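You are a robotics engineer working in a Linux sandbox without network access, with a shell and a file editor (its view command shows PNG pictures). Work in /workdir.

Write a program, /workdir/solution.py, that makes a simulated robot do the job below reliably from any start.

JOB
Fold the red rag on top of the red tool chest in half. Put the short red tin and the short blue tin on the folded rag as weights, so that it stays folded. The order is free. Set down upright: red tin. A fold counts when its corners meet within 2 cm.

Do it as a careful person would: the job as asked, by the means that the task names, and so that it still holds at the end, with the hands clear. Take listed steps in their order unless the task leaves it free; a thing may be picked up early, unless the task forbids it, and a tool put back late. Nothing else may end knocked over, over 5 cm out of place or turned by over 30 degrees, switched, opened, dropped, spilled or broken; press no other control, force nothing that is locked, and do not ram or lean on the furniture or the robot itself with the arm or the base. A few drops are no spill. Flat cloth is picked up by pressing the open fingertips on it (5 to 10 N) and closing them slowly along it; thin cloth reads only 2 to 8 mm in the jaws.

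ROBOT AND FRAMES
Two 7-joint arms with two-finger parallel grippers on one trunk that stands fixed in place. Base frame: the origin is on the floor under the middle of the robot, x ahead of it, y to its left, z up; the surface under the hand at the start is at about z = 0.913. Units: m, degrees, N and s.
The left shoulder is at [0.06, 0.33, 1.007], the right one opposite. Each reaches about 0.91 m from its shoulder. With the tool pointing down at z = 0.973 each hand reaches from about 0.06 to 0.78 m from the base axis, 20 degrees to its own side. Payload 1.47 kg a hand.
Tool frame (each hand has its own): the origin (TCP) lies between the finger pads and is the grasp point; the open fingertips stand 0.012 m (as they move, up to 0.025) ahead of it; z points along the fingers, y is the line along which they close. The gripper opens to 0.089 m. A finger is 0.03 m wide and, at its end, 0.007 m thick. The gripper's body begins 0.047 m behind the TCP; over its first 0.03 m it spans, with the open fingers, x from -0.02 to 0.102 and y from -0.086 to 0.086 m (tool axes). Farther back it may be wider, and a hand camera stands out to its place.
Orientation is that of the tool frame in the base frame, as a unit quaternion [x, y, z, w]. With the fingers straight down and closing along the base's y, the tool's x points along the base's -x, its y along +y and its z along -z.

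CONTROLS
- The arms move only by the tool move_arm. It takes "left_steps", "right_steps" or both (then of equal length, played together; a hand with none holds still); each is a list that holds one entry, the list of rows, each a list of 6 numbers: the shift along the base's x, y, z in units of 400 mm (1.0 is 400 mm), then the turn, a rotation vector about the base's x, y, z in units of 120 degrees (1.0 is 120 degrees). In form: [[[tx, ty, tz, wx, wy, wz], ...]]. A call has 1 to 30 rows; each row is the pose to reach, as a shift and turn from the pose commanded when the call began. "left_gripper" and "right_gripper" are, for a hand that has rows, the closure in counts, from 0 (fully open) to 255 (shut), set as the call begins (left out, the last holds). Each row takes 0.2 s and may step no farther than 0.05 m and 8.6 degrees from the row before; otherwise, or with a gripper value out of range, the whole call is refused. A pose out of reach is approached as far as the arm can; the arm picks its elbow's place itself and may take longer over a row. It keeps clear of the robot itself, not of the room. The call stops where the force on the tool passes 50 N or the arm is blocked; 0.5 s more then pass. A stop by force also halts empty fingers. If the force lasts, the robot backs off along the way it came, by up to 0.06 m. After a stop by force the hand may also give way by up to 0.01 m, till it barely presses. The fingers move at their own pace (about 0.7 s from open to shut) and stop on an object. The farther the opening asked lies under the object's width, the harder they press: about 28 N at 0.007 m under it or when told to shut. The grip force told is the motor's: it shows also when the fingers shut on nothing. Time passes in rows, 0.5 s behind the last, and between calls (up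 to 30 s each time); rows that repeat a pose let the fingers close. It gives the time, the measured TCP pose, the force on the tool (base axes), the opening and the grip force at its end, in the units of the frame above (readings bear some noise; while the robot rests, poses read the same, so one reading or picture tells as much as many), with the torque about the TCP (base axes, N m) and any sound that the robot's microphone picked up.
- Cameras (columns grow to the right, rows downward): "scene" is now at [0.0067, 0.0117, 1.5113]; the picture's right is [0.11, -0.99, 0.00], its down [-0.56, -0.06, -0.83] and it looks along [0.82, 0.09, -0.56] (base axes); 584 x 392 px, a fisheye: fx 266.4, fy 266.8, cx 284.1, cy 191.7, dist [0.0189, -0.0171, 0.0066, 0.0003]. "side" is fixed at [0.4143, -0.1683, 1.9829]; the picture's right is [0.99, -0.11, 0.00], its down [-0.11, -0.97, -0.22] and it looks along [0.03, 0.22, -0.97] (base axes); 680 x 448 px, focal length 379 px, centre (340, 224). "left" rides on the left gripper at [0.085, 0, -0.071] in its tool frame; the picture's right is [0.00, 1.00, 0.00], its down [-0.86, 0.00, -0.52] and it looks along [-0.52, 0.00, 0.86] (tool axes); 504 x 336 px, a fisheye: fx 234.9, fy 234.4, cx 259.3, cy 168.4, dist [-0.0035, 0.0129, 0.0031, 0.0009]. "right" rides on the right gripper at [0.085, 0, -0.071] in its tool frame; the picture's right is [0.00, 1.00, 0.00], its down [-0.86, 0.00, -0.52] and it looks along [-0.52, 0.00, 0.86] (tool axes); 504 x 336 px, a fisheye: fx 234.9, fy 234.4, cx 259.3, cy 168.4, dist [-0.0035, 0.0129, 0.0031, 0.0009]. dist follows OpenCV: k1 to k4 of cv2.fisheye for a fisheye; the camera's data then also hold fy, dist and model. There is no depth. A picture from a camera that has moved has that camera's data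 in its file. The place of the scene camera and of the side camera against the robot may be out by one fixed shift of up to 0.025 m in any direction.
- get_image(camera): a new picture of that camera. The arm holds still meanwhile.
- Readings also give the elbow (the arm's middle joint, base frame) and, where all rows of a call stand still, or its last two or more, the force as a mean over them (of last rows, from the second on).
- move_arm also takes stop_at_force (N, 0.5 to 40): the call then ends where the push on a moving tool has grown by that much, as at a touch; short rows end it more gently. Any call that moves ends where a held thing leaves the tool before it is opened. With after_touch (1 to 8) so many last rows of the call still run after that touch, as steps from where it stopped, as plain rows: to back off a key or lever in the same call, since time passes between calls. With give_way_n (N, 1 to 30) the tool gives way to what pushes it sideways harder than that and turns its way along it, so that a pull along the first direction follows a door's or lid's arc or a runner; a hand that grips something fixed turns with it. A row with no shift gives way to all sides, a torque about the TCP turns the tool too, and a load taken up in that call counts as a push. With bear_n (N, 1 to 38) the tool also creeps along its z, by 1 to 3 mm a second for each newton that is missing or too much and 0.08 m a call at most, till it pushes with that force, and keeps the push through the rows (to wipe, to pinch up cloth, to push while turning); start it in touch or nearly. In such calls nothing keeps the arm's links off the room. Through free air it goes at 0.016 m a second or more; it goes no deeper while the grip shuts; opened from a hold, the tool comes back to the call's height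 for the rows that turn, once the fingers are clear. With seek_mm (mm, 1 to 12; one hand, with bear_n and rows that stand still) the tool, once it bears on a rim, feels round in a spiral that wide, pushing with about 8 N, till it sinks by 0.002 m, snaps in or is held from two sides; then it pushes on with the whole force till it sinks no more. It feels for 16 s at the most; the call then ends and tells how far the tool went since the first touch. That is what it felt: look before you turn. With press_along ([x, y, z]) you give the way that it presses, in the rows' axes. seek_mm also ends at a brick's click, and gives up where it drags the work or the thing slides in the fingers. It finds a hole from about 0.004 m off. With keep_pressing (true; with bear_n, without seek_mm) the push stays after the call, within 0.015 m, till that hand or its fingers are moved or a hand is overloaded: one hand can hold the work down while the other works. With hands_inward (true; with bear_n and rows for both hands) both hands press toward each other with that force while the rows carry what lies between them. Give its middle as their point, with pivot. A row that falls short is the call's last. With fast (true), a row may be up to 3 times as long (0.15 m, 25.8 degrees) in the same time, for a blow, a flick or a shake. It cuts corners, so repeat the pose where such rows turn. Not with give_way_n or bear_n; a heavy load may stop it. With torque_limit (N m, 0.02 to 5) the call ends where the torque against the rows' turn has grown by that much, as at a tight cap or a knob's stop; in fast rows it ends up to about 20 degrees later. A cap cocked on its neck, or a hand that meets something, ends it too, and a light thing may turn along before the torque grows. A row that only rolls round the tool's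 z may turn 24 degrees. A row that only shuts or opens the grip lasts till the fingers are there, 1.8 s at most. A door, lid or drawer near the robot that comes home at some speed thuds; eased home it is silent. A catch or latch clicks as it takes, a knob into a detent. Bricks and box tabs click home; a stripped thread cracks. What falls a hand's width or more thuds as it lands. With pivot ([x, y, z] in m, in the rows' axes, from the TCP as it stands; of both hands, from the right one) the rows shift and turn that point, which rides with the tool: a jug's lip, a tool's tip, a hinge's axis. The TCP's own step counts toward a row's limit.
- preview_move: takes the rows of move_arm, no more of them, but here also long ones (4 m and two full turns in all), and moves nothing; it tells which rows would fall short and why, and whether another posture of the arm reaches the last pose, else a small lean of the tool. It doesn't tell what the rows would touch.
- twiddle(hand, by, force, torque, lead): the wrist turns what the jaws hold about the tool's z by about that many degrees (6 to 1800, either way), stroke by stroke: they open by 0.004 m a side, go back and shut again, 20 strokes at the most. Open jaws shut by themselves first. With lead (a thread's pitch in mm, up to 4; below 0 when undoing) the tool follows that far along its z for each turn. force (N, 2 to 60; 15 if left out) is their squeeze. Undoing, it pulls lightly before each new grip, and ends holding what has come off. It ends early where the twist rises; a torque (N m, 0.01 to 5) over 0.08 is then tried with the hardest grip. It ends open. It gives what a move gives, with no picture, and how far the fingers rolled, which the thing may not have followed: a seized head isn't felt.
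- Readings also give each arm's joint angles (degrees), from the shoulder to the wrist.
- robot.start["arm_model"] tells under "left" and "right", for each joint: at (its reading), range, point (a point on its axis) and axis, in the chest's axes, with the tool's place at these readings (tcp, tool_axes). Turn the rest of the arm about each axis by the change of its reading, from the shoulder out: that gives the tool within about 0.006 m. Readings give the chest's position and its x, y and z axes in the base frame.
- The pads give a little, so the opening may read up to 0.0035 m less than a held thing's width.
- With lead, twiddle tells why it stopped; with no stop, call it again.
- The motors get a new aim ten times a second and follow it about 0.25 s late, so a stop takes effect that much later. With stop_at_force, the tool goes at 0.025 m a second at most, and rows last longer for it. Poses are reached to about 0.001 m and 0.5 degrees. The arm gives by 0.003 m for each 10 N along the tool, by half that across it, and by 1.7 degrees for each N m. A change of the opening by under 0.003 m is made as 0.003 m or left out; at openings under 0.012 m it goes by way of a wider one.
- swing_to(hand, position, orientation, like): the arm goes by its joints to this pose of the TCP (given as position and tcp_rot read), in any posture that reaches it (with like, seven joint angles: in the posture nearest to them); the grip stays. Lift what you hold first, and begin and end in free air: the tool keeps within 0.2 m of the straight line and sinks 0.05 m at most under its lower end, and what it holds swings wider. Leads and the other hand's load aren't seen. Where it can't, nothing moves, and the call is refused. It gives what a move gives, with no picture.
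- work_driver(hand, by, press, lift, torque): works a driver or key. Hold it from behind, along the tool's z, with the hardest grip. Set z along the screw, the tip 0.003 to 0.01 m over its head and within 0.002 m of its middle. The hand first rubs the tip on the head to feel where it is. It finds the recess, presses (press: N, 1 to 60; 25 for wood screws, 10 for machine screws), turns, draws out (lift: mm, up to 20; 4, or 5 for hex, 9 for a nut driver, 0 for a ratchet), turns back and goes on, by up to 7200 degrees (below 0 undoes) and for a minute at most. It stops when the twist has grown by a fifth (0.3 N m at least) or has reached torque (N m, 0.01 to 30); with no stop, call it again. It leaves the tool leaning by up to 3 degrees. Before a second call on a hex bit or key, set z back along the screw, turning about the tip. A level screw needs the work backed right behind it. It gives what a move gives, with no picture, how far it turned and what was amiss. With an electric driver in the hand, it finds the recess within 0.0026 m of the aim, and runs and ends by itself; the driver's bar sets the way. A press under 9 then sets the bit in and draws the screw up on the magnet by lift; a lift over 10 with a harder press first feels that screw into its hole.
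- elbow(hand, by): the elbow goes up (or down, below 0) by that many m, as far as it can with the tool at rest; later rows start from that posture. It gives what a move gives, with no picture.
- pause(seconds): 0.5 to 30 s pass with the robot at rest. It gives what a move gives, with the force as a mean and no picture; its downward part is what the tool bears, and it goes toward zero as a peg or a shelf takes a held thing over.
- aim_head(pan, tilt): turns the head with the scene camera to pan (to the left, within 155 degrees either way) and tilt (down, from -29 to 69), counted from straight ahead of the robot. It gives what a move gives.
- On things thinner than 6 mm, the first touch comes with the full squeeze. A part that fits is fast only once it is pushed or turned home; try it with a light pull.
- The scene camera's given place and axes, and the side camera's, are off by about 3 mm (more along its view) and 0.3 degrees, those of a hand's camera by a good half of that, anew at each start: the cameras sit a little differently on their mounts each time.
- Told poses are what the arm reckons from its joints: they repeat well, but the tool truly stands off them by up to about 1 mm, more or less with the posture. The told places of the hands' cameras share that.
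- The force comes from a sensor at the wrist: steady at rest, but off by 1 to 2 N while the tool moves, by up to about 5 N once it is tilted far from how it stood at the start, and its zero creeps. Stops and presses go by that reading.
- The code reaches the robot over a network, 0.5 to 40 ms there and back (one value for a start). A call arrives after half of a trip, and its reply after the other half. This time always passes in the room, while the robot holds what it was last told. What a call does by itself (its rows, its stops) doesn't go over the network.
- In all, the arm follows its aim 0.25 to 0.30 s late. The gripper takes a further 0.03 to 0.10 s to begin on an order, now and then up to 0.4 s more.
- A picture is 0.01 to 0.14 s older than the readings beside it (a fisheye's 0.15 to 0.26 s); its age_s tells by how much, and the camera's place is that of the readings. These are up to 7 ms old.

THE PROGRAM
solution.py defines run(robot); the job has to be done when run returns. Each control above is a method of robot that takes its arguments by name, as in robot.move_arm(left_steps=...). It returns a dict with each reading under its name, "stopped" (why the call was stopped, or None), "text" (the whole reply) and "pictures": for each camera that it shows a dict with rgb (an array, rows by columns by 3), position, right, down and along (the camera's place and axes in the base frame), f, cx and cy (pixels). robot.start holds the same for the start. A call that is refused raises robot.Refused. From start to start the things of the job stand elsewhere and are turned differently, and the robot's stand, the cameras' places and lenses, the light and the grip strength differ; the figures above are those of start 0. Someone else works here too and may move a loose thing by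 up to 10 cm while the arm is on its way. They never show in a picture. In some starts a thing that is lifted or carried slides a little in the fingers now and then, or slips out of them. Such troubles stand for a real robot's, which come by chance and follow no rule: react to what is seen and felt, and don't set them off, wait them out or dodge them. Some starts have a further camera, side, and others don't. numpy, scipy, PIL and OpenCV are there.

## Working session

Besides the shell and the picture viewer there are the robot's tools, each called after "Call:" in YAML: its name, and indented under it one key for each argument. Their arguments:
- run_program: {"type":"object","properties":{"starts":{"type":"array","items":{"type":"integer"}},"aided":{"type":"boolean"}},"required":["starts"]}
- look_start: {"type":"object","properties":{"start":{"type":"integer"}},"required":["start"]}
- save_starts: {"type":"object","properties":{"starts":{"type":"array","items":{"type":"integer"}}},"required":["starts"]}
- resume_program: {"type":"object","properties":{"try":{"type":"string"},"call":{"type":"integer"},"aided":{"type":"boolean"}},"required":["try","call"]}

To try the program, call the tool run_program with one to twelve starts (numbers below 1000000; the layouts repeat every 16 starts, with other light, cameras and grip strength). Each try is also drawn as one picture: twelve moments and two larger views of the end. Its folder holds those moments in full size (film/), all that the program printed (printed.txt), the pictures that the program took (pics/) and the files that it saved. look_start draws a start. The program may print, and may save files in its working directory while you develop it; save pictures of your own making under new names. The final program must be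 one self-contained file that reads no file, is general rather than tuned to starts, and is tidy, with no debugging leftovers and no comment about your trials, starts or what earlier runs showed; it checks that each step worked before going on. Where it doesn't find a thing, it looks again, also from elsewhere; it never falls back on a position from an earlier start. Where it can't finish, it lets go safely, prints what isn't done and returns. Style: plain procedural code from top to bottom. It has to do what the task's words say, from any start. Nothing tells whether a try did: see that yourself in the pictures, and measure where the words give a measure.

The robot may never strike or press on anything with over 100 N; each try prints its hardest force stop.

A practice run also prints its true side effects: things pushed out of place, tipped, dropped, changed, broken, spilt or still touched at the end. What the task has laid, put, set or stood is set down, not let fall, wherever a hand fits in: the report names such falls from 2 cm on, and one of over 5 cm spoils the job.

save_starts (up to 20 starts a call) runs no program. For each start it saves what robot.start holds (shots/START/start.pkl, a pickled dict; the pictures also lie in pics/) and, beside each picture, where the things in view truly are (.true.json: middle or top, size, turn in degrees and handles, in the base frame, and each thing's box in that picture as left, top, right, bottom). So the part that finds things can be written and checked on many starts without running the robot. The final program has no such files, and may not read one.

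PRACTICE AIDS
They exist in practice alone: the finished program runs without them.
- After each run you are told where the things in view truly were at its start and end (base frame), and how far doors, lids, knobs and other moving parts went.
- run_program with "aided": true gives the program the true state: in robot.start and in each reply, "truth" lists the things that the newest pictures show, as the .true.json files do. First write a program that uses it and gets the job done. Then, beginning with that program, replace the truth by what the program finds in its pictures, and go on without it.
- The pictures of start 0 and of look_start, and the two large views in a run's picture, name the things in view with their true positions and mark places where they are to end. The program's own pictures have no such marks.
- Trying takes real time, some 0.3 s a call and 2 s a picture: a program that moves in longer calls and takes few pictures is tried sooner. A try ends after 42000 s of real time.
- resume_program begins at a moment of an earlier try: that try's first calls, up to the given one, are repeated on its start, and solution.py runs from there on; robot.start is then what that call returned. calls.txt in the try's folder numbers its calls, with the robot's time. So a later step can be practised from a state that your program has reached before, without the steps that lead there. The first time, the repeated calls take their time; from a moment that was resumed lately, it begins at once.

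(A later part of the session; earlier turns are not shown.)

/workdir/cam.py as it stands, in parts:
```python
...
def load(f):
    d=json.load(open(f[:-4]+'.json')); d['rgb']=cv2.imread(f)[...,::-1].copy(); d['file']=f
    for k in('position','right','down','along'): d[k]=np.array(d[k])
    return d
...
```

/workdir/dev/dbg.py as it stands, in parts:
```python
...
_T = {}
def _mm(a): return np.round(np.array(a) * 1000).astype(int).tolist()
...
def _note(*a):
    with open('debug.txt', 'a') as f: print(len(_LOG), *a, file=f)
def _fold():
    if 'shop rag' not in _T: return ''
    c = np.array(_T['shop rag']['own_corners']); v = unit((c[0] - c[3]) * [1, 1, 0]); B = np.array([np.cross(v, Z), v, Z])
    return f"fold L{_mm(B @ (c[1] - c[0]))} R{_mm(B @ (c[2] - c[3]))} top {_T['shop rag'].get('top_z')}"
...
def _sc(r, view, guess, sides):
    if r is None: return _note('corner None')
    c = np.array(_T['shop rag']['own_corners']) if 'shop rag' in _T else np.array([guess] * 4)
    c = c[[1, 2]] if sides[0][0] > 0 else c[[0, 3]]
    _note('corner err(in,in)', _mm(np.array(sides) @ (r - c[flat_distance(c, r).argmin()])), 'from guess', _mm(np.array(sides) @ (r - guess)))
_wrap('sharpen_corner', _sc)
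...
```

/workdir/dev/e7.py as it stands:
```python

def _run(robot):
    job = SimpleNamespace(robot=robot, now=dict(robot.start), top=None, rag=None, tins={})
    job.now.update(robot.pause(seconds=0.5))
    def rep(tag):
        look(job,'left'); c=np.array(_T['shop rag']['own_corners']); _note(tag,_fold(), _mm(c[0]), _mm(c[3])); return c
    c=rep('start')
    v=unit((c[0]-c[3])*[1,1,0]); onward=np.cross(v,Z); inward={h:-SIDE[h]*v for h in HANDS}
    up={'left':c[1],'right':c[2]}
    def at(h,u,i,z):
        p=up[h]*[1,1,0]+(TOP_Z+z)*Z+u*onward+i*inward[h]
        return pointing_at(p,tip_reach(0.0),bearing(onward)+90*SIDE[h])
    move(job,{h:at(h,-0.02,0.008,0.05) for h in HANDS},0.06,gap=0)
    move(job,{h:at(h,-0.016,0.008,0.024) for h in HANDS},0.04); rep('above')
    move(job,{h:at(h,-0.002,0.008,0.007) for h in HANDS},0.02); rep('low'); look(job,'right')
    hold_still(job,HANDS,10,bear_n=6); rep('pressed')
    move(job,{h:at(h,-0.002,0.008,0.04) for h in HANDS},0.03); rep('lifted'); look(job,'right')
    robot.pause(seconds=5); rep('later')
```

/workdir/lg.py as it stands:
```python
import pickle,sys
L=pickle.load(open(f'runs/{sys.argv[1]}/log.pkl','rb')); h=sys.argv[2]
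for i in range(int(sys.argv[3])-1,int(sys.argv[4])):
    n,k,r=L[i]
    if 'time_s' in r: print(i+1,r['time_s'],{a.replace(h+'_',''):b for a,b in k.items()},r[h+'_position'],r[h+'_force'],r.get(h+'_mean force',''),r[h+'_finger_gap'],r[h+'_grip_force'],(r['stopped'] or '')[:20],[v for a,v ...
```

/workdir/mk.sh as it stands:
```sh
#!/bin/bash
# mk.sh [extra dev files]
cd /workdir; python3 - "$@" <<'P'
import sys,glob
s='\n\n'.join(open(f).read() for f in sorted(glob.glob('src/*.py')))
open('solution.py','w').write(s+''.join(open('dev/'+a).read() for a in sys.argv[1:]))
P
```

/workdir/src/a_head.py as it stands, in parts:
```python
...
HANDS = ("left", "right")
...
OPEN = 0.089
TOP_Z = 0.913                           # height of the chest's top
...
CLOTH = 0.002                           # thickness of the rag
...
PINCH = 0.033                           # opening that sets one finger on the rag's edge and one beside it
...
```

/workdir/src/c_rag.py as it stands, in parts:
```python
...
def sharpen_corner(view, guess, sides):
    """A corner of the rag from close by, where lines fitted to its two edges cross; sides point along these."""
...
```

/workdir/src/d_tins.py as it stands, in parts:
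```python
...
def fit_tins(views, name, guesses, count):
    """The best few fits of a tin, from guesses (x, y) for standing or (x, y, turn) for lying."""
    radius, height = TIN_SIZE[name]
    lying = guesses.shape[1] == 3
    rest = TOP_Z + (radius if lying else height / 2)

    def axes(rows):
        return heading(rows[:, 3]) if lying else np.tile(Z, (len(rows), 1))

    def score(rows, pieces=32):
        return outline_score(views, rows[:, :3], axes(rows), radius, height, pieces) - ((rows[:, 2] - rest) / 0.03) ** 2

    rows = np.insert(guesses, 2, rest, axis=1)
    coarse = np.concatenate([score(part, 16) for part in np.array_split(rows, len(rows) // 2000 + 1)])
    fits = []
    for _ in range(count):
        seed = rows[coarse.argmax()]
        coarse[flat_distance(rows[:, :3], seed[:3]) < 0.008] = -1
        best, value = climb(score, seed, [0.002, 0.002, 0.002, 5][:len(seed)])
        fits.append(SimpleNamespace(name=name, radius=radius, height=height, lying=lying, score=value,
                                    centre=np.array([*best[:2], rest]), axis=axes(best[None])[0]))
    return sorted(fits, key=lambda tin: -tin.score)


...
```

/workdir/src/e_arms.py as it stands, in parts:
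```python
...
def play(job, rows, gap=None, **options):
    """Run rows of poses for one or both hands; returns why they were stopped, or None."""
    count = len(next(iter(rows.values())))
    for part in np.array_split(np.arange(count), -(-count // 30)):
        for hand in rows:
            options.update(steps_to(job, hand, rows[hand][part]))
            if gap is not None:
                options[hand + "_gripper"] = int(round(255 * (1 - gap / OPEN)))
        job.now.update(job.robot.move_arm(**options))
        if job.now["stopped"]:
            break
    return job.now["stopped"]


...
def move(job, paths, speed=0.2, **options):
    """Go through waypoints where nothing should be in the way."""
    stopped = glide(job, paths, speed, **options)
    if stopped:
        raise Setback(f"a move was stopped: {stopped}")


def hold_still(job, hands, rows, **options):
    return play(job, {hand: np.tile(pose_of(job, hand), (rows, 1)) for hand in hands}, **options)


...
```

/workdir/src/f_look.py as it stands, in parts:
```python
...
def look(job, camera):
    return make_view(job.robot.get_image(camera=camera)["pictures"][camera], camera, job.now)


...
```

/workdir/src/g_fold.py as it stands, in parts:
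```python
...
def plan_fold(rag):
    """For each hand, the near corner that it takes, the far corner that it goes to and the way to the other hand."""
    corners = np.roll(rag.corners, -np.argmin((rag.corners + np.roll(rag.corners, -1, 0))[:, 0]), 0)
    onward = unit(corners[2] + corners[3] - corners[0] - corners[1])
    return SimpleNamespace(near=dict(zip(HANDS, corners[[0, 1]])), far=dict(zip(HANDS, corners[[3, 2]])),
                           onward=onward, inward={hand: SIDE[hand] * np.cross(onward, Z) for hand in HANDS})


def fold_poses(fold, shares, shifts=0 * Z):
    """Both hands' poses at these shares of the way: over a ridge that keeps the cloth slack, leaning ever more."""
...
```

View /workdir/my/a.png

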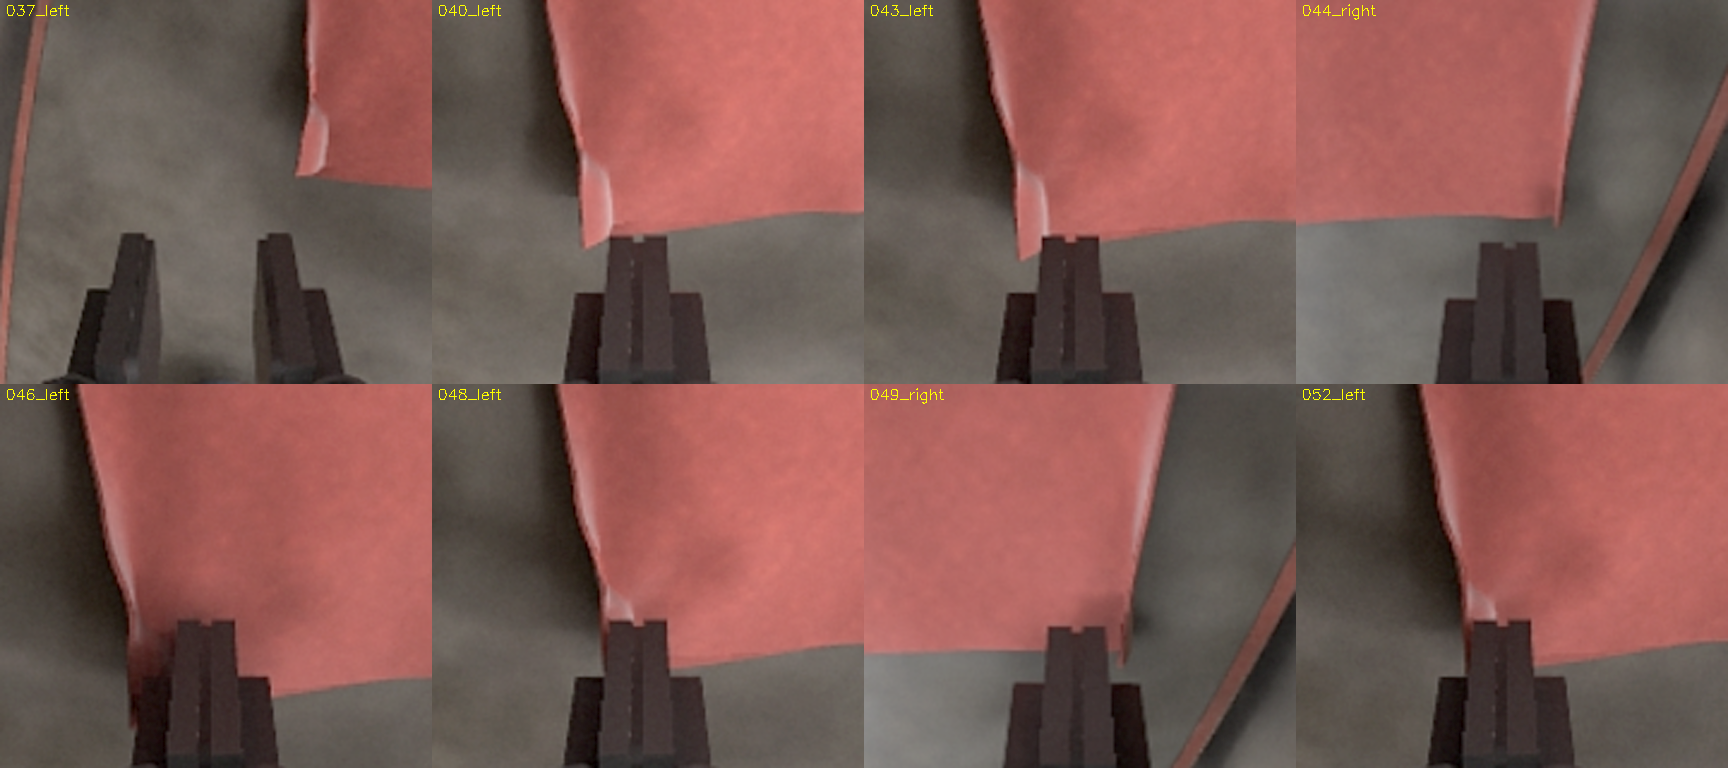

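```bash
cd /workdir && python3 - <<'P'
import pickle,glob
L=pickle.load(open('runs/014_start13/log.pkl','rb'))
for i in (2,3,5,8): print(i,L[i][2]['stopped'],L[i][2]['text'][:330].replace('\n',' | ')); print()
print(L[3][2].keys())
for f in sorted(glob.glob('runs/013*/log.pkl')):
    L=pickle.load(open(f,'rb'))
    for i,(n,k,r) in enumerate(L):
        if n=='move_arm' and ('short' in r['text'] or 'reach' in r['text']): print(f[5:16],i+1,r['text'][:200].replace('\n',' | '))
P
```

```text
2 None time_s: 48.2 | left_position: [0.6562, 0.1359, 0.9903] | left_tcp_rot: [0.794, -0.607, 0.008, -0.01] | left_force: [-0.2, 0.0, 0.5] | left_ft_torque: [-0.01, -0.03, 0.01] | left_finger_gap: 0.0 | left_grip_force: 17.1 | left_joint angles: [29.2, 31.3, -15.9, 71.7, 7.7, 76.7, -60.8] | left_elbow: [0.238, 0.2469, 1.231] | right_position: [0.7343, -

3 None time_s: 49.3 | left_position: [0.6573, 0.137, 0.9798] | left_tcp_rot: [0.795, -0.607, 0.005, -0.008] | left_force: [-0.2, -0.1, 0.5] | left_ft_torque: [0.0, -0.02, 0.01] | left_finger_gap: 0.0 | left_grip_force: 17.6 | left_joint angles: [29.0, 32.1, -15.8, 72.2, 7.9, 76.0, -61.1] | left_elbow: [0.2411, 0.2458, 1.228] | right_position: [0.7335, -

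5 None time_s: 50.6 | left_position: [0.6596, 0.1373, 0.9744] | left_tcp_rot: [0.794, -0.607, 0.005, -0.002] | left_force: [0.2, -0.2, 0.4] | left_ft_torque: [0.01, 0.03, 0.0] | left_finger_gap: 0.0 | left_grip_force: 17.4 | left_joint angles: [28.3, 32.8, -15.5, 71.8, 8.6, 76.0, -61.6] | left_elbow: [0.2441, 0.2468, 1.2259] | right_position: [0.7333, -

8 None time_s: 53.3 | left_position: [0.6595, 0.137, 0.9438] | left_tcp_rot: [0.795, -0.607, 0.004, -0.002] | left_force: [0.0, 0.1, 0.5] | left_mean force: [0.14, -0.03, 0.27] | left_ft_torque: [-0.01, 0.01, 0.0] | left_finger_gap: 0.0 | left_grip_force: 17.4 | left_joint angles: [28.5, 33.4, -15.1, 75.8, 8.7, 71.3, -61.7] | left_elbow: [0.246, 0.245, 

dict_keys(['stopped', 'text', 'time_s', 'left_position', 'left_tcp_rot', 'left_force', 'left_ft_torque', 'left_finger_gap', 'left_grip_force', 'left_joint angles', 'left_elbow', 'right_position', 'right_tcp_rot', 'right_force', 'right_ft_torque', 'right_finger_gap', 'right_grip_force', 'right_joint angles', 'right_elbow', 'right hand out of reach, approached as far as the arm can', "left joints allow a turn about the tool's z of", "right joints allow a turn about the tool's z of", 'chest position', 'chest axes', 'head pan, tilt', 'truth'])
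```

```bash
cd /workdir && python3 - <<'P'
import pickle,glob
L=pickle.load(open('runs/014_start13/log.pkl','rb'))
for i in (2,3,5,8,10): print(i,[(k,v) for k,v in L[i][2].items() if 'reach' in k or 'short' in k])
P
sed -i 's/return pointing_at(p,tip_reach(0.0),bearing(onward)+90\*SIDE\[h\])/return pointing_at(p,tip_reach(0.0),bearing(onward)+90*SIDE[h],roll=-20*SIDE[h])/; s/at(h,-0.002,0.008,0.007)/at(h,0.003,0.008,0.009)/; s/at(h,-0.002,0.008,0.04)/at(h,0.003,0.008,0.04)/' dev/e7.py; ./mk.sh dbg.py e7.py
```

```text
2 [('right hand out of reach, approached as far as the arm can', 'row 6 (row 6: the arm is stretched; short by 0.007 m and 4.0 degrees)')]
3 [('right hand out of reach, approached as far as the arm can', 'row 3 (row 3: the arm is stretched; short by 0.005 m and 1.0 degrees)')]
5 [('right hand out of reach, approached as far as the arm can', 'row 3 (row 3: the arm is stretched; short by 0.003 m and 0.0 degrees)')]
8 []
10 [('right hand out of reach, approached as far as the arm can', 'row 4 (row 4: the arm is stretched; short by 0.006 m and 1.0 degrees)')]
```

Call:
resume_program:
  try: "013_start13"
  call: 28
  aided: true

```text
start 13: the program ran to its end; ended at 65 s after 15 calls; force stops 0; side effects: none; picture: runs/015_start13/film.png
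truly, at the start (base frame, m): shop rag middle [0.569, -0.051, 0.914], its own corners [[0.665, 0.149, 0.914], [0.38, 0.048, 0.914], [0.476, -0.241, 0.914], [0.761, -0.14, 0.914]], 100% lying open; mechanic's chest top top [0.57, 0.1, 0.913], turned -90.0 degrees; paste tin middle [0.528, 0.296, 0.948], turned 109.0 degrees; tips tin middle [0.638, 0.318, 0.938], turned 123.0 degrees; wax tin middle [0.436, 0.38, 0.943], turned 180.0 degrees; mechanic chest wrenches drawer middle [0.496, 0.1, 0.836], slid to 0.0 (shut 0.0, open 0.344); tee hex key middle [0.76, -0.025, 1.398], turned -90.0 degrees
truly, at the end (base frame, m): shop rag middle [0.646, -0.012, 0.915], its own corners [[0.669, 0.159, 0.914], [0.683, 0.156, 0.922], [0.76, -0.134, 0.922], [0.746, -0.135, 0.914]], 54% lying open; mechanic's chest top top [0.57, 0.1, 0.913], turned -90.0 degrees; paste tin middle [0.528, 0.296, 0.948], turned 109.0 degrees; tips tin middle [0.638, 0.318, 0.938], turned 123.0 degrees; mechanic chest wrenches drawer middle [0.496, 0.1, 0.836], slid to 0.0 (shut 0.0, open 0.344); mechanic chest sockets drawer middle [0.496, 0.1, 0.761], slid to 0.0 (shut 0.0, open 0.344); wax tin middle [0.436, 0.38, 0.943], turned 180.0 degrees; mechanic chest drills drawer middle [0.496, 0.1, 0.686], slid to 0.0 (shut 0.0, open 0.344); mechanic chest files drawer middle [0.496, 0.1, 0.611], slid to 0.0 (shut 0.0, open 0.344)
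truly, parts that move: mechanic chest wrenches drawer slides from 0 (shut) to 344 (open) mm: 0 at the start, 0 to 0 on the way, 0 at the end; mechanic chest sockets drawer slides from 0 (shut) to 344 (open) mm: 0 at the start, 0 to 0 on the way, 0 at the end; mechanic chest drills drawer slides from 0 (shut) to 344 (open) mm: 0 at the start, 0 to 0 on the way, 0 at the end; mechanic chest files drawer slides from 0 (shut) to 344 (open) mm: 0 at the start, 0 to 0 on the way, 0 at the end
```

```bash
cd /workdir && cat runs/015_start13/debug.txt; python3 lg.py 015_start13 left 1 15; python3 lg.py 015_start13 right 1 15
```

```text
2 start fold L[2, -10, 19] R[7, -2, 9] top 0.933 [667, 158, 914] [746, -135, 914]
5 above fold L[2, -10, 19] R[7, -2, 9] top 0.933 [667, 158, 914] [746, -135, 914]
7 low fold L[13, -9, 4] R[10, -2, 7] top 0.926 [667, 159, 914] [746, -135, 914]
10 pressed fold L[15, -7, 0] R[17, -2, -1] top 0.927 [669, 158, 914] [746, -135, 914]
12 lifted fold L[13, -6, 8] R[14, -3, 8] top 0.926 [669, 159, 914] [746, -135, 914]
15 later fold L[13, -6, 8] R[14, -3, 8] top 0.926 [669, 159, 914] [746, -135, 914]
15 end fold L[13, -6, 8] R[14, -3, 8] top 0.926
1 46.1 {'seconds': 0.5} [0.6714, 0.1383, 1.0283] [0.0, 0.4, 0.9] [-0.1, 0.21, 1.05] 0.0219 0.0  []
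3 48.6 {'gripper': 255, 'right_gripper': 255} [0.647, 0.1338, 0.9853] [0.0, 0.5, 1.0]  0.0 17.1  []
4 50.8 {} [0.6504, 0.1355, 0.9604] [0.3, 0.0, 1.2]  0.0 17.6  []
6 53.6 {} [0.6689, 0.1394, 0.9449] [0.0, 0.5, 1.4]  0.0 17.8  []
9 56.4 {'bear_n': 6} [0.6726, 0.1401, 0.9389] [-0.8, 0.8, 5.6] [-0.38, 0.45, 3.29] 0.0 17.3  []
11 59.2 {} [0.6687, 0.1403, 0.972] [0.0, 0.6, 0.9]  0.0 17.6  []
14 64.9 {'seconds': 5} [0.6687, 0.1402, 0.9722] [0.0, 0.5, 1.0] [0.07, 0.46, 0.93] 0.0 17.3  []
1 46.1 {'seconds': 0.5} [0.748, -0.1237, 1.0284] [-0.5, 0.0, -0.2] [-0.26, 0.1, -0.16] 0.0224 0.2  []
3 48.6 {'left_gripper': 255, 'gripper': 255} [0.7236, -0.1343, 0.9857] [-0.3, -0.2, 0.1]  0.0 17.7  []
4 50.8 {} [0.7274, -0.1339, 0.9599] [-0.3, 0.2, 0.2]  0.0 17.5  []
6 53.6 {} [0.7456, -0.1288, 0.9451] [-0.4, 0.0, 0.3]  0.0 17.7  []
9 56.4 {'bear_n': 6} [0.7509, -0.1271, 0.9384] [-1.2, -0.2, 5.8] [-0.89, -0.27, 3.98] 0.0 16.7  []
11 59.2 {} [0.7457, -0.1294, 0.9702] [0.2, -0.1, 0.4]  0.0 17.3  []
14 64.9 {'seconds': 5} [0.7457, -0.1293, 0.9704] [0.0, 0.1, -0.1] [-0.22, 0.07, -0.13] 0.0 17.4  []
```

```bash
cd /workdir
python3 - <<'P'
import re
f='src/e_arms.py'; s=open(f).read()
s=s.replace('''        job.now.update(job.robot.move_arm(**options))
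        if job.now["stopped"]:
            break
    return job.now["stopped"]
''','''        reply = job.robot.move_arm(**options)
        job.now.update(reply)
        stopped = reply["stopped"] or next((key for key in reply if "out of reach" in key), None)
        if stopped:
            return stopped
    return None
''')
open(f,'w').write(s)
P
cat > dev/f2.py <<'P'

def _run(robot):
    global FLAP
    job = SimpleNamespace(robot=robot, now=dict(robot.start), top=None, rag=None, tins={}, unsettled=set())
    FLAP=0.018
    look(job,'right'); corners=np.array(_T['shop rag']['own_corners']); corners[:,2]=TOP_Z+CLOTH
    job.rag=SimpleNamespace(corners=corners)
    fold = plan_fold(job.rag); B=np.array([fold.onward,fold.inward['right']])
    def rep(tag,hand='left'):
        if hand: look(job,hand)
        c=np.array(_T['shop rag']['own_corners'])
        _note(tag,_fold()[5:-10],'low',_mm(B@(c[0]-corners[0])),_mm(B@(c[3]-corners[3])),[job.now[h+'_finger_gap'] for h in HANDS])
    move(job, fold_poses(fold, [0], 0.09 * Z), gap=OPEN)
    for hand in HANDS:
        fold.near[hand] = sharpen_corner(look(job, hand), fold.near[hand], [fold.onward, fold.inward[hand]])
    move(job, fold_poses(fold, [0], 0.005 * Z), 0.06, gap=PINCH)
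    hold_still(job, HANDS, 8, bear_n=7)
    hold_still(job, HANDS, 8, bear_n=7, gap=0)
    move(job, fold_poses(fold, np.linspace(0.05, 0.8, 16)), 0.06)
    for hand in HANDS:
        corner = sharpen_corner(look(job, hand), fold.far[hand], [-fold.onward, fold.inward[hand]])
        if corner is not None:
            fold.far[hand] = corner
    rep(0.8,None)
    move(job, fold_poses(fold, [0.9,1]), 0.06); rep(1)
    hold_still(job, HANDS, 3, gap=0.022)
    move(job, fold_poses(fold, [1], np.array([0.018*fold.onward, 0.024*fold.onward-0.006*Z])), 0.03); rep('low')
    hold_still(job, HANDS, 8, bear_n=6, press_along=[0,0,-1]); rep('pressed','right')
    move(job, fold_poses(fold, [1], np.array([0.024*fold.onward+0.02*Z, 0.024*fold.onward+0.07*Z])), 0.04)
    for hand in HANDS:
        sharpen_corner(look(job, hand), fold.far[hand], [-fold.onward, fold.inward[hand]])
    rep('end',None)
P
./mk.sh dbg.py f2.py
```

```text
(no output)
```

Call:
run_program:
  starts: [13,14,4,9,7,10]
  aided: true

```text
start 13: the program ran to its end; ended at 32 s after 20 calls; force stops 0; side effects: none; picture: runs/016_start13/film.png
truly, at the start (base frame, m): shop rag middle [0.569, -0.051, 0.914], its own corners [[0.665, 0.149, 0.914], [0.38, 0.048, 0.914], [0.476, -0.241, 0.914], [0.761, -0.14, 0.914]], 100% lying open; mechanic's chest top top [0.57, 0.1, 0.913], turned -90.0 degrees; paste tin middle [0.528, 0.296, 0.948], turned 109.0 degrees; tips tin middle [0.638, 0.318, 0.938], turned 123.0 degrees; wax tin middle [0.436, 0.38, 0.943], turned 180.0 degrees; mechanic chest wrenches drawer middle [0.496, 0.1, 0.836], slid to 0.0 (shut 0.0, open 0.344); tee hex key middle [0.76, -0.025, 1.398], turned -90.0 degrees
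truly, at the end (base frame, m): shop rag middle [0.65, -0.014, 0.915], its own corners [[0.677, 0.156, 0.914], [0.68, 0.15, 0.93], [0.753, -0.139, 0.924], [0.75, -0.139, 0.914]], 53% lying open; mechanic's chest top top [0.57, 0.1, 0.913], turned -90.0 degrees; paste tin middle [0.528, 0.296, 0.948], turned 109.0 degrees; tips tin middle [0.638, 0.318, 0.938], turned 123.0 degrees; mechanic chest wrenches drawer middle [0.496, 0.1, 0.836], slid to 0.0 (shut 0.0, open 0.344); mechanic chest sockets drawer middle [0.496, 0.1, 0.761], slid to 0.0 (shut 0.0, open 0.344); wax tin middle [0.436, 0.38, 0.943], turned 180.0 degrees; mechanic chest drills drawer middle [0.496, 0.1, 0.686], slid to 0.0 (shut 0.0, open 0.344); tee hex key middle [0.76, -0.19, 1.395], turned -90.0 degrees; tee hex key middle [0.76, -0.025, 1.398], turned -90.0 degrees; tee hex key middle [0.76, 0.14, 1.401], turned -90.0 degrees; mechanic chest files drawer middle [0.496, 0.1, 0.611], slid to 0.0 (shut 0.0, open 0.344)
truly, parts that move: mechanic chest wrenches drawer slides from 0 (shut) to 344 (open) mm: 0 at the start, 0 to 0 on the way, 0 at the end; mechanic chest sockets drawer slides from 0 (shut) to 344 (open) mm: 0 at the start, 0 to 0 on the way, 0 at the end; mechanic chest drills drawer slides from 0 (shut) to 344 (open) mm: 0 at the start, 0 to 0 on the way, 0 at the end; mechanic chest files drawer slides from 0 (shut) to 344 (open) mm: 0 at the start, 0 to 0 on the way, 0 at the end; tip five drawer slides from 0 (shut) to 144 (open) mm: 0 at the start, 0 to 0 on the way, 0 at the end; mechanic chest clamps drawer slides from 0 (shut) to 344 (open) mm: 0 at the start, 0 to 0 on the way, 0 at the end

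start 14: the program ran to its end; ended at 31 s after 20 calls; force stops 0; side effects: none; picture: runs/016_start14/film.png
truly, at the start (base frame, m): shop rag middle [0.519, -0.051, 0.914], its own corners [[0.615, 0.149, 0.914], [0.33, 0.048, 0.914], [0.426, -0.241, 0.914], [0.711, -0.14, 0.914]], 100% lying open; mechanic's chest top top [0.52, 0.1, 0.913], turned -90.0 degrees; paste tin middle [0.542, 0.199, 0.948], turned -63.0 degrees; tips tin middle [0.517, 0.389, 0.938], turned -18.0 degrees; wax tin middle [0.376, 0.38, 0.943], turned 180.0 degrees; mechanic chest wrenches drawer middle [0.446, 0.1, 0.836], slid to 0.0 (shut 0.0, open 0.344); tee hex key middle [0.71, -0.025, 1.398], turned -90.0 degrees; tee hex key middle [0.71, -0.19, 1.395], turned -90.0 degrees; mechanic chest sockets drawer middle [0.446, 0.1, 0.761], slid to 0.0 (shut 0.0, open 0.344)
truly, at the end (base frame, m): shop rag middle [0.602, -0.018, 0.916], its own corners [[0.631, 0.152, 0.914], [0.622, 0.146, 0.927], [0.704, -0.143, 0.924], [0.703, -0.143, 0.914]], 52% lying open; mechanic's chest top top [0.52, 0.1, 0.913], turned -90.0 degrees; paste tin middle [0.542, 0.199, 0.948], turned -63.0 degrees; tips tin middle [0.517, 0.389, 0.938], turned -18.0 degrees; mechanic chest wrenches drawer middle [0.446, 0.1, 0.836], slid to 0.0 (shut 0.0, open 0.344); mechanic chest sockets drawer middle [0.446, 0.1, 0.761], slid to 0.0 (shut 0.0, open 0.344); wax tin middle [0.376, 0.38, 0.943], turned 180.0 degrees; mechanic chest drills drawer middle [0.446, 0.1, 0.686], slid to 0.0 (shut 0.0, open 0.344); tee hex key middle [0.71, -0.19, 1.395], turned -90.0 degrees; tee hex key middle [0.71, 0.14, 1.401], turned -90.0 degrees; tee hex key middle [0.71, -0.025, 1.398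], turned -90.0 degrees
truly, parts that move: mechanic chest wrenches drawer slides from 0 (shut) to 344 (open) mm: 0 at the start, 0 to 0 on the way, 0 at the end; mechanic chest sockets drawer slides from 0 (shut) to 344 (open) mm: 0 at the start, 0 to 0 on the way, 0 at the end; mechanic chest drills drawer slides from 0 (shut) to 344 (open) mm: 0 at the start, 0 to 0 on the way, 0 at the end; mechanic chest files drawer slides from 0 (shut) to 344 (open) mm: 0 at the start, 0 to 0 on the way, 0 at the end; tip five drawer slides from 0 (shut) to 144 (open) mm: 0 at the start, 0 to 0 on the way, 0 at the end; mechanic chest clamps drawer slides from 0 (shut) to 344 (open) mm: 0 at the start, 0 to 0 on the way, 0 at the end

start 4: the program ran to its end; ended at 31 s after 20 calls; force stops 0; side effects: none; picture: runs/016_start4/film.png
truly, at the start (base frame, m): shop rag middle [0.569, -0.001, 0.914], its own corners [[0.665, 0.199, 0.914], [0.38, 0.098, 0.914], [0.476, -0.191, 0.914], [0.761, -0.09, 0.914]], 100% lying open; mechanic's chest top top [0.57, 0.15, 0.913], turned -90.0 degrees; paste tin middle [0.561, 0.349, 0.948], turned -77.0 degrees; tips tin middle [0.772, 0.252, 0.938], turned 144.0 degrees; mechanic chest wrenches drawer middle [0.496, 0.15, 0.836], slid to 0.0 (shut 0.0, open 0.344); tee hex key middle [0.76, -0.14, 1.395], turned -90.0 degrees
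truly, at the end (base frame, m): shop rag middle [0.652, 0.031, 0.916], its own corners [[0.684, 0.202, 0.914], [0.676, 0.194, 0.927], [0.751, -0.097, 0.925], [0.754, -0.095, 0.914]], 52% lying open; mechanic's chest top top [0.57, 0.15, 0.913], turned -90.0 degrees; paste tin middle [0.561, 0.349, 0.948], turned -77.0 degrees; tips tin middle [0.772, 0.252, 0.938], turned 144.0 degrees; mechanic chest wrenches drawer middle [0.496, 0.15, 0.836], slid to 0.0 (shut 0.0, open 0.344); wax tin middle [0.648, 0.43, 0.943], turned 180.0 degrees; mechanic chest sockets drawer middle [0.496, 0.15, 0.761], slid to 0.0 (shut 0.0, open 0.344); mechanic chest drills drawer middle [0.496, 0.15, 0.686], slid to 0.0 (shut 0.0, open 0.344); tee hex key middle [0.76, -0.14, 1.395], turned -90.0 degrees; tee hex key middle [0.76, 0.19, 1.401], turned -90.0 degrees; tee hex key middle [0.76, 0.025, 1.398], turned -90.0 degrees
truly, parts that move: mechanic chest wrenches drawer slides from 0 (shut) to 344 (open) mm: 0 at the start, 0 to 0 on the way, 0 at the end; mechanic chest sockets drawer slides from 0 (shut) to 344 (open) mm: 0 at the start, 0 to 0 on the way, 0 at the end; mechanic chest drills drawer slides from 0 (shut) to 344 (open) mm: 0 at the start, 0 to 0 on the way, 0 at the end; mechanic chest files drawer slides from 0 (shut) to 344 (open) mm: 0 at the start, 0 to 0 on the way, 0 at the end; tip five drawer slides from 0 (shut) to 144 (open) mm: 0 at the start, 0 to 0 on the way, 0 at the end; mechanic chest clamps drawer slides from 0 (shut) to 344 (open) mm: 0 at the start, 0 to 0 on the way, 0 at the end

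start 9: the program ran to its end; ended at 31 s after 20 calls; force stops 0; side effects: none; picture: runs/016_start9/film.png
truly, at the start (base frame, m): shop rag middle [0.569, -0.101, 0.914], its own corners [[0.665, 0.099, 0.914], [0.38, -0.002, 0.914], [0.476, -0.291, 0.914], [0.761, -0.19, 0.914]], 100% lying open; mechanic's chest top top [0.57, 0.05, 0.913], turned -90.0 degrees; paste tin middle [0.444, 0.193, 0.948], turned 33.0 degrees; tips tin middle [0.617, 0.3, 0.938], turned 177.0 degrees; wax tin middle [0.53, 0.284, 0.943], turned 180.0 degrees; mechanic chest wrenches drawer middle [0.496, 0.05, 0.836], slid to 0.0 (shut 0.0, open 0.344)
truly, at the end (base frame, m): shop rag middle [0.649, -0.071, 0.916], its own corners [[0.674, 0.102, 0.914], [0.664, 0.093, 0.924], [0.752, -0.194, 0.924], [0.757, -0.191, 0.914]], 52% lying open; mechanic's chest top top [0.57, 0.05, 0.913], turned -90.0 degrees; paste tin middle [0.444, 0.193, 0.948], turned 33.0 degrees; tips tin middle [0.617, 0.3, 0.938], turned 177.0 degrees; mechanic chest wrenches drawer middle [0.496, 0.05, 0.836], slid to 0.0 (shut 0.0, open 0.344); wax tin middle [0.53, 0.284, 0.943], turned 180.0 degrees; mechanic chest sockets drawer middle [0.496, 0.05, 0.761], slid to 0.0 (shut 0.0, open 0.344); mechanic chest drills drawer middle [0.496, 0.05, 0.686], slid to 0.0 (shut 0.0, open 0.344); tee hex key middle [0.76, -0.24, 1.395], turned -90.0 degrees; tee hex key middle [0.76, -0.075, 1.398], turned -90.0 degrees; tee hex key middle [0.76, 0.09, 1.401], turned -90.0 degrees; mechanic chest files drawer middle [0.496, 0.05, 0.611], slid to 0.0 (shut 0.0, open 0.344)
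truly, parts that move: mechanic chest wrenches drawer slides from 0 (shut) to 344 (open) mm: 0 at the start, 0 to 0 on the way, 0 at the end; mechanic chest sockets drawer slides from 0 (shut) to 344 (open) mm: 0 at the start, 0 to 0 on the way, 0 at the end; mechanic chest drills drawer slides from 0 (shut) to 344 (open) mm: 0 at the start, 0 to 0 on the way, 0 at the end; mechanic chest files drawer slides from 0 (shut) to 344 (open) mm: 0 at the start, 0 to 0 on the way, 0 at the end; tip five drawer slides from 0 (shut) to 144 (open) mm: 0 at the start, 0 to 0 on the way, 0 at the end; mechanic chest clamps drawer slides from 0 (shut) to 344 (open) mm: 0 at the start, 0 to 0 on the way, 0 at the end

start 7: the program ran to its end; ended at 31 s after 20 calls; force stops 0; side effects: none; picture: runs/016_start7/film.png
truly, at the start (base frame, m): shop rag middle [0.569, -0.101, 0.914], its own corners [[0.665, 0.099, 0.914], [0.38, -0.002, 0.914], [0.476, -0.291, 0.914], [0.761, -0.189, 0.914]], 100% lying open; mechanic's chest top top [0.57, 0.05, 0.913], turned -90.0 degrees; paste tin middle [0.584, 0.32, 0.948], turned -125.0 degrees; tips tin middle [0.754, 0.176, 0.938], turned -124.0 degrees; mechanic chest wrenches drawer middle [0.496, 0.05, 0.836], slid to 0.0 (shut 0.0, open 0.344); mechanic chest sockets drawer middle [0.496, 0.05, 0.761], slid to 0.0 (shut 0.0, open 0.344); wax tin middle [0.694, 0.33, 0.943], turned 180.0 degrees
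truly, at the end (base frame, m): shop rag middle [0.653, -0.068, 0.915], its own corners [[0.682, 0.103, 0.914], [0.675, 0.096, 0.926], [0.752, -0.195, 0.925], [0.756, -0.192, 0.914]], 52% lying open; mechanic's chest top top [0.57, 0.05, 0.913], turned -90.0 degrees; paste tin middle [0.584, 0.32, 0.948], turned -125.0 degrees; tips tin middle [0.754, 0.176, 0.938], turned -124.0 degrees; mechanic chest wrenches drawer middle [0.496, 0.05, 0.836], slid to 0.0 (shut 0.0, open 0.344); wax tin middle [0.694, 0.33, 0.943], turned 180.0 degrees; mechanic chest sockets drawer middle [0.496, 0.05, 0.761], slid to 0.0 (shut 0.0, open 0.344); mechanic chest drills drawer middle [0.496, 0.05, 0.686], slid to 0.0 (shut 0.0, open 0.344); tee hex key middle [0.76, -0.24, 1.395], turned -90.0 degrees; tee hex key middle [0.76, 0.09, 1.401], turned -90.0 degrees; tee hex key middle [0.76, -0.075, 1.398], turned -90.0 degrees
truly, parts that move: mechanic chest wrenches drawer slides from 0 (shut) to 344 (open) mm: 0 at the start, 0 to 0 on the way, 0 at the end; mechanic chest sockets drawer slides from 0 (shut) to 344 (open) mm: 0 at the start, 0 to 0 on the way, 0 at the end; mechanic chest drills drawer slides from 0 (shut) to 344 (open) mm: 0 at the start, 0 to 0 on the way, 0 at the end; mechanic chest files drawer slides from 0 (shut) to 344 (open) mm: 0 at the start, 0 to 0 on the way, 0 at the end; tip five drawer slides from 0 (shut) to 144 (open) mm: 0 at the start, 0 to 0 on the way, 0 at the end; mechanic chest clamps drawer slides from 0 (shut) to 344 (open) mm: 0 at the start, 0 to 0 on the way, 0 at the end

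start 10: the program ran to its end; ended at 31 s after 20 calls; force stops 0; side effects: none; picture: runs/016_start10/film.png
truly, at the start (base frame, m): shop rag middle [0.519, -0.001, 0.914], its own corners [[0.615, 0.199, 0.914], [0.33, 0.098, 0.914], [0.426, -0.191, 0.914], [0.711, -0.089, 0.914]], 100% lying open; mechanic's chest top top [0.52, 0.15, 0.913], turned -90.0 degrees; paste tin middle [0.345, 0.391, 0.948], turned 58.0 degrees; tips tin middle [0.671, 0.272, 0.938], turned 41.0 degrees; wax tin middle [0.48, 0.397, 0.943], turned 180.0 degrees; mechanic chest wrenches drawer middle [0.446, 0.15, 0.836], slid to 0.0 (shut 0.0, open 0.344); mechanic chest sockets drawer middle [0.446, 0.15, 0.761], slid to 0.0 (shut 0.0, open 0.344); tee hex key middle [0.71, 0.19, 1.401], turned -90.0 degrees; tee hex key middle [0.71, 0.355, 1.404], turned -90.0 degrees
truly, at the end (base frame, m): shop rag middle [0.6, 0.031, 0.916], its own corners [[0.63, 0.202, 0.914], [0.62, 0.196, 0.926], [0.702, -0.093, 0.925], [0.703, -0.094, 0.914]], 52% lying open; mechanic's chest top top [0.52, 0.15, 0.913], turned -90.0 degrees; paste tin middle [0.345, 0.391, 0.948], turned 58.0 degrees; tips tin middle [0.671, 0.272, 0.938], turned 41.0 degrees; mechanic chest wrenches drawer middle [0.446, 0.15, 0.836], slid to 0.0 (shut 0.0, open 0.344); wax tin middle [0.48, 0.397, 0.943], turned 180.0 degrees; mechanic chest sockets drawer middle [0.446, 0.15, 0.761], slid to 0.0 (shut 0.0, open 0.344); mechanic chest drills drawer middle [0.446, 0.15, 0.686], slid to 0.0 (shut 0.0, open 0.344); tee hex key middle [0.71, -0.14, 1.395], turned -90.0 degrees; tee hex key middle [0.71, 0.19, 1.401], turned -90.0 degrees; tee hex key middle [0.71, 0.025, 1.398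], turned -90.0 degrees
truly, parts that move: mechanic chest wrenches drawer slides from 0 (shut) to 344 (open) mm: 0 at the start, 0 to 0 on the way, 0 at the end; mechanic chest sockets drawer slides from 0 (shut) to 344 (open) mm: 0 at the start, 0 to 0 on the way, 0 at the end; mechanic chest drills drawer slides from 0 (shut) to 344 (open) mm: 0 at the start, 0 to 0 on the way, 0 at the end; mechanic chest files drawer slides from 0 (shut) to 344 (open) mm: 0 at the start, 0 to 0 on the way, 0 at the end; tip five drawer slides from 0 (shut) to 144 (open) mm: 0 at the start, 0 to 0 on the way, 0 at the end; mechanic chest clamps drawer slides from 0 (shut) to 344 (open) mm: 0 at the start, 0 to 0 on the way, 0 at the end
```

```bash
cd /workdir && for d in runs/016_*; do echo $d; grep -v "end fold" $d/debug.txt | sed 's/corner err(in,in)/c/; s/from guess/g/' | awk '/^[0-9]+ c/{printf "%s; ",$0; next}{print}'; done; python3 lg.py 016_start13 left 12 22
```

```text
runs/016_start10
3 c [1, 3] g [1, 3]; 4 c [0, 0] g [0, 0]; 9 c [0, 3] g [-2, 5]; 10 c [0, 0] g [12, -3]; 10 0.8 L[-76, -1, 72] R[-65, 0, 72] low [2, -2] [-11, -2] [0.0025, 0.0021]
12 1 L[-31, -4, 20] R[-18, -1, 21] low [14, -3] [-12, -2] [0.0025, 0.0021]
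15 low L[-12, -3, 13] R[-1, 1, 11] low [14, -3] [-12, -2] [0.0224, 0.022]
17 pressed L[-12, -3, 10] R[-3, 1, 11] low [16, -3] [-8, -1] [0.0224, 0.0224]
19 c [7, 2] g [-6, -1]; 20 c [-1, -1] g [-4, -1]; 20 end L[-11, -3, 12] R[-1, 1, 11] low [15, -2] [-9, -2] [0.0224, 0.022]
runs/016_start13
3 c [2, 3] g [2, 3]; 4 c [0, 0] g [0, 0]; 9 c [-1, 4] g [2, 0]; 10 c [2, 0] g [12, 3]; 10 0.8 L[-74, -4, 62] R[-67, -2, 72] low [-3, 3] [-9, 3] [0.002, 0.0024]
12 1 L[-36, -6, 9] R[-18, -1, 20] low [15, 2] [-12, 4] [0.002, 0.0024]
15 low L[2, -7, 17] R[3, 0, 10] low [14, 3] [-12, 4] [0.0219, 0.0224]
17 pressed L[1, -7, 10] R[0, 0, 11] low [14, 3] [-8, 5] [0.0219, 0.0224]
19 c [-7, 2] g [-23, -1]; 20 c [-4, -4] g [-6, -2]; 20 end L[1, -7, 16] R[3, -1, 10 low [14, 3] [-10, 5] [0.0219, 0.0224]
runs/016_start14
3 c [1, 5] g [1, 5]; 4 c [0, 1] g [0, 1]; 9 c [0, 5] g [-4, 7]; 10 c [0, 0] g [13, -1]; 10 0.8 L[-77, 0, 74] R[-63, -2, 72] low [3, -2] [-12, -1] [0.0023, 0.0023]
12 1 L[-28, -5, 22] R[-18, -4, 21] low [14, -2] [-13, 0] [0.0023, 0.0023]
15 low L[-10, -5, 14] R[1, -1, 10] low [14, -2] [-13, 0] [0.0225, 0.0225]
17 pressed L[-11, -3, 10] R[-2, 0, 11] low [17, -4] [-6, 0] [0.0225, 0.0229]
19 c [-1, 4] g [-14, -1]; 20 c [-4, -2] g [-8, -1]; 20 end L[-10, -4, 13] R[1, 0, 10] low [16, -3] [-9, 0] [0.0225, 0.0225]
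runs/016_start4
3 c [1, 1] g [1, 1]; 4 c [-2, 0] g [-2, 0]; 9 c [-1, 1] g [-3, 5]; 10 c [3, -1] g [15, -4]; 10 0.8 L[-77, -1, 71] R[-66, 0, 72] low [2, -4] [-11, -2] [0.002, 0.002]
12 1 L[-32, -4, 20] R[-20, -3, 21] low [16, -5] [-12, -2] [0.0024, 0.002]
15 low L[-12, -6, 14] R[-4, -2, 11] low [16, -5] [-12, -2] [0.0224, 0.022]
17 pressed L[-12, -6, 10] R[-5, -2, 10] low [20, -5] [-7, -2] [0.0224, 0.0228]
19 c [6, 2] g [-10, 1]; 20 c [4, -4] g [-3, -2]; 20 end L[-10, -6, 13] R[-3, -1, 11] low [19, -4] [-8, -2] [0.0224, 0.022]
runs/016_start7
3 c [1, 2] g [1, 2]; 4 c [0, -1] g [0, -1]; 9 c [-1, 2] g [-2, 5]; 10 c [1, -1] g [10, -3]; 10 0.8 L[-75, -1, 72] R[-67, 0, 72] low [1, -3] [-9, -2] [0.0019, 0.0019]
12 1 L[-29, -6, 21] R[-19, -3, 21] low [13, -2] [-10, -1] [0.0019, 0.0019]
15 low L[-9, -6, 13] R[-4, -2, 11] low [13, -2] [-10, -1] [0.0221, 0.0221]
17 pressed L[-11, -6, 10] R[-5, -3, 10] low [19, -4] [-5, 0] [0.0228, 0.0223]
19 c [-3, 2] g [-18, -1]; 20 c [1, -4] g [-3, -2]; 20 end L[-8, -5, 12] R[-5, -2, 11] low [17, -2] [-6, -1] [0.0221, 0.0221]
runs/016_start9
3 c [-1, 0] g [-1, 0]; 4 c [-1, -1] g [-1, -1]; 9 c [2, 1] g [4, 2]; 10 c [1, -2] g [12, -3]; 10 0.8 L[-73, -2, 72] R[-65, -1, 72] low [-2, -2] [-11, -1] [0.0019, 0.0019]
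12 1 L[-28, -6, 21] R[-19, -3, 20] low [6, 0] [-10, 1] [0.0019, 0.0019]
15 low L[-12, -6, 12] R[-6, -2, 10] low [5, 0] [-10, 1] [0.0218, 0.0218]
17 pressed L[-14, -5, 5] R[-9, -3, 2] low [10, -1] [-3, 1] [0.0226, 0.0226]
19 c [2, 1] g [-11, -1]; 20 c [4, -5] g [-4, -1]; 20 end L[-12, -6, 10] R[-6, -2, 10] low [9, 0] [-4, 0] [0.0218, 0.0218]
13 23.1 {'gripper': 192, 'right_gripper': 192} [0.6428, 0.1257, 0.9585] [-0.1, 0.0, 1.2] [0.03, 0.11, 1.11] 0.0219 0.0  []
14 25.5 {} [0.6655, 0.134, 0.952] [0.0, 0.2, 1.0]  0.0219 0.0  []
16 27.8 {'bear_n': 6, 'press_along': [0, 0, -1]} [0.6655, 0.1338, 0.9442] [-0.3, 0.4, 4.7] [0.03, 0.28, 2.33] 0.0219 0.0  []
18 31.4 {} [0.6649, 0.1338, 1.026] [0.3, 0.4, 1.0]  0.0219 0.1  []Traceback (most recent call last):
  File "/workdir/lg.py", line 4, in <module>
    n,k,r=L[i]
          ~^^^
IndexError: list index out of range
```

```bash
cd /workdir && python3 - <<'P'
s=open('dev/f2.py').read()
a=s.index("    move(job, fold_poses(fold, [0.9,1]), 0.06); rep(1)")
s=s[:a]+'''    move(job, fold_poses(fold, [0.9,1]), 0.06)
    for hand in HANDS:
        corner = sharpen_corner(look(job, hand), fold.far[hand], [-fold.onward, fold.inward[hand]])
        if corner is not None:
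            fold.far[hand] = corner
    rep(1,None)
    move(job, fold_poses(fold, [1], np.array([0.012*Z,0*Z])), 0.04); rep('hop')
    hold_still(job, HANDS, 3, gap=0.022)
    move(job, fold_poses(fold, [1], np.array([0.026*fold.onward, 0.032*fold.onward-0.005*Z])), 0.03); rep('low')
    hold_still(job, HANDS, 8, bear_n=6, press_along=[0,0,-1]); rep('pressed','right')
    move(job, fold_poses(fold, [1], np.array([0.032*fold.onward+0.02*Z, 0.024*fold.onward+0.07*Z])), 0.04)
    for hand in HANDS:
        sharpen_corner(look(job, hand), fold.far[hand], [-fold.onward, fold.inward[hand]])
    rep('end',None)
'''
s=s.replace("_fold()[5:-10]","_fold()[5:].split(' top')[0]").replace(",[job.now[h+'_finger_gap'] for h in HANDS]","")
open('dev/f2.py','w').write(s)
P
./mk.sh dbg.py f2.py
cat > fo.sh <<'P'
for d in runs/$1_*; do echo $d; grep -v "end fold" $d/debug.txt | sed 's/corner err(in,in)/c/; s/from guess/g/' | awk '/^[0-9]+ c/{printf "%s; ",$0; next}{print}'; done
P
```

```text
(no output)
```

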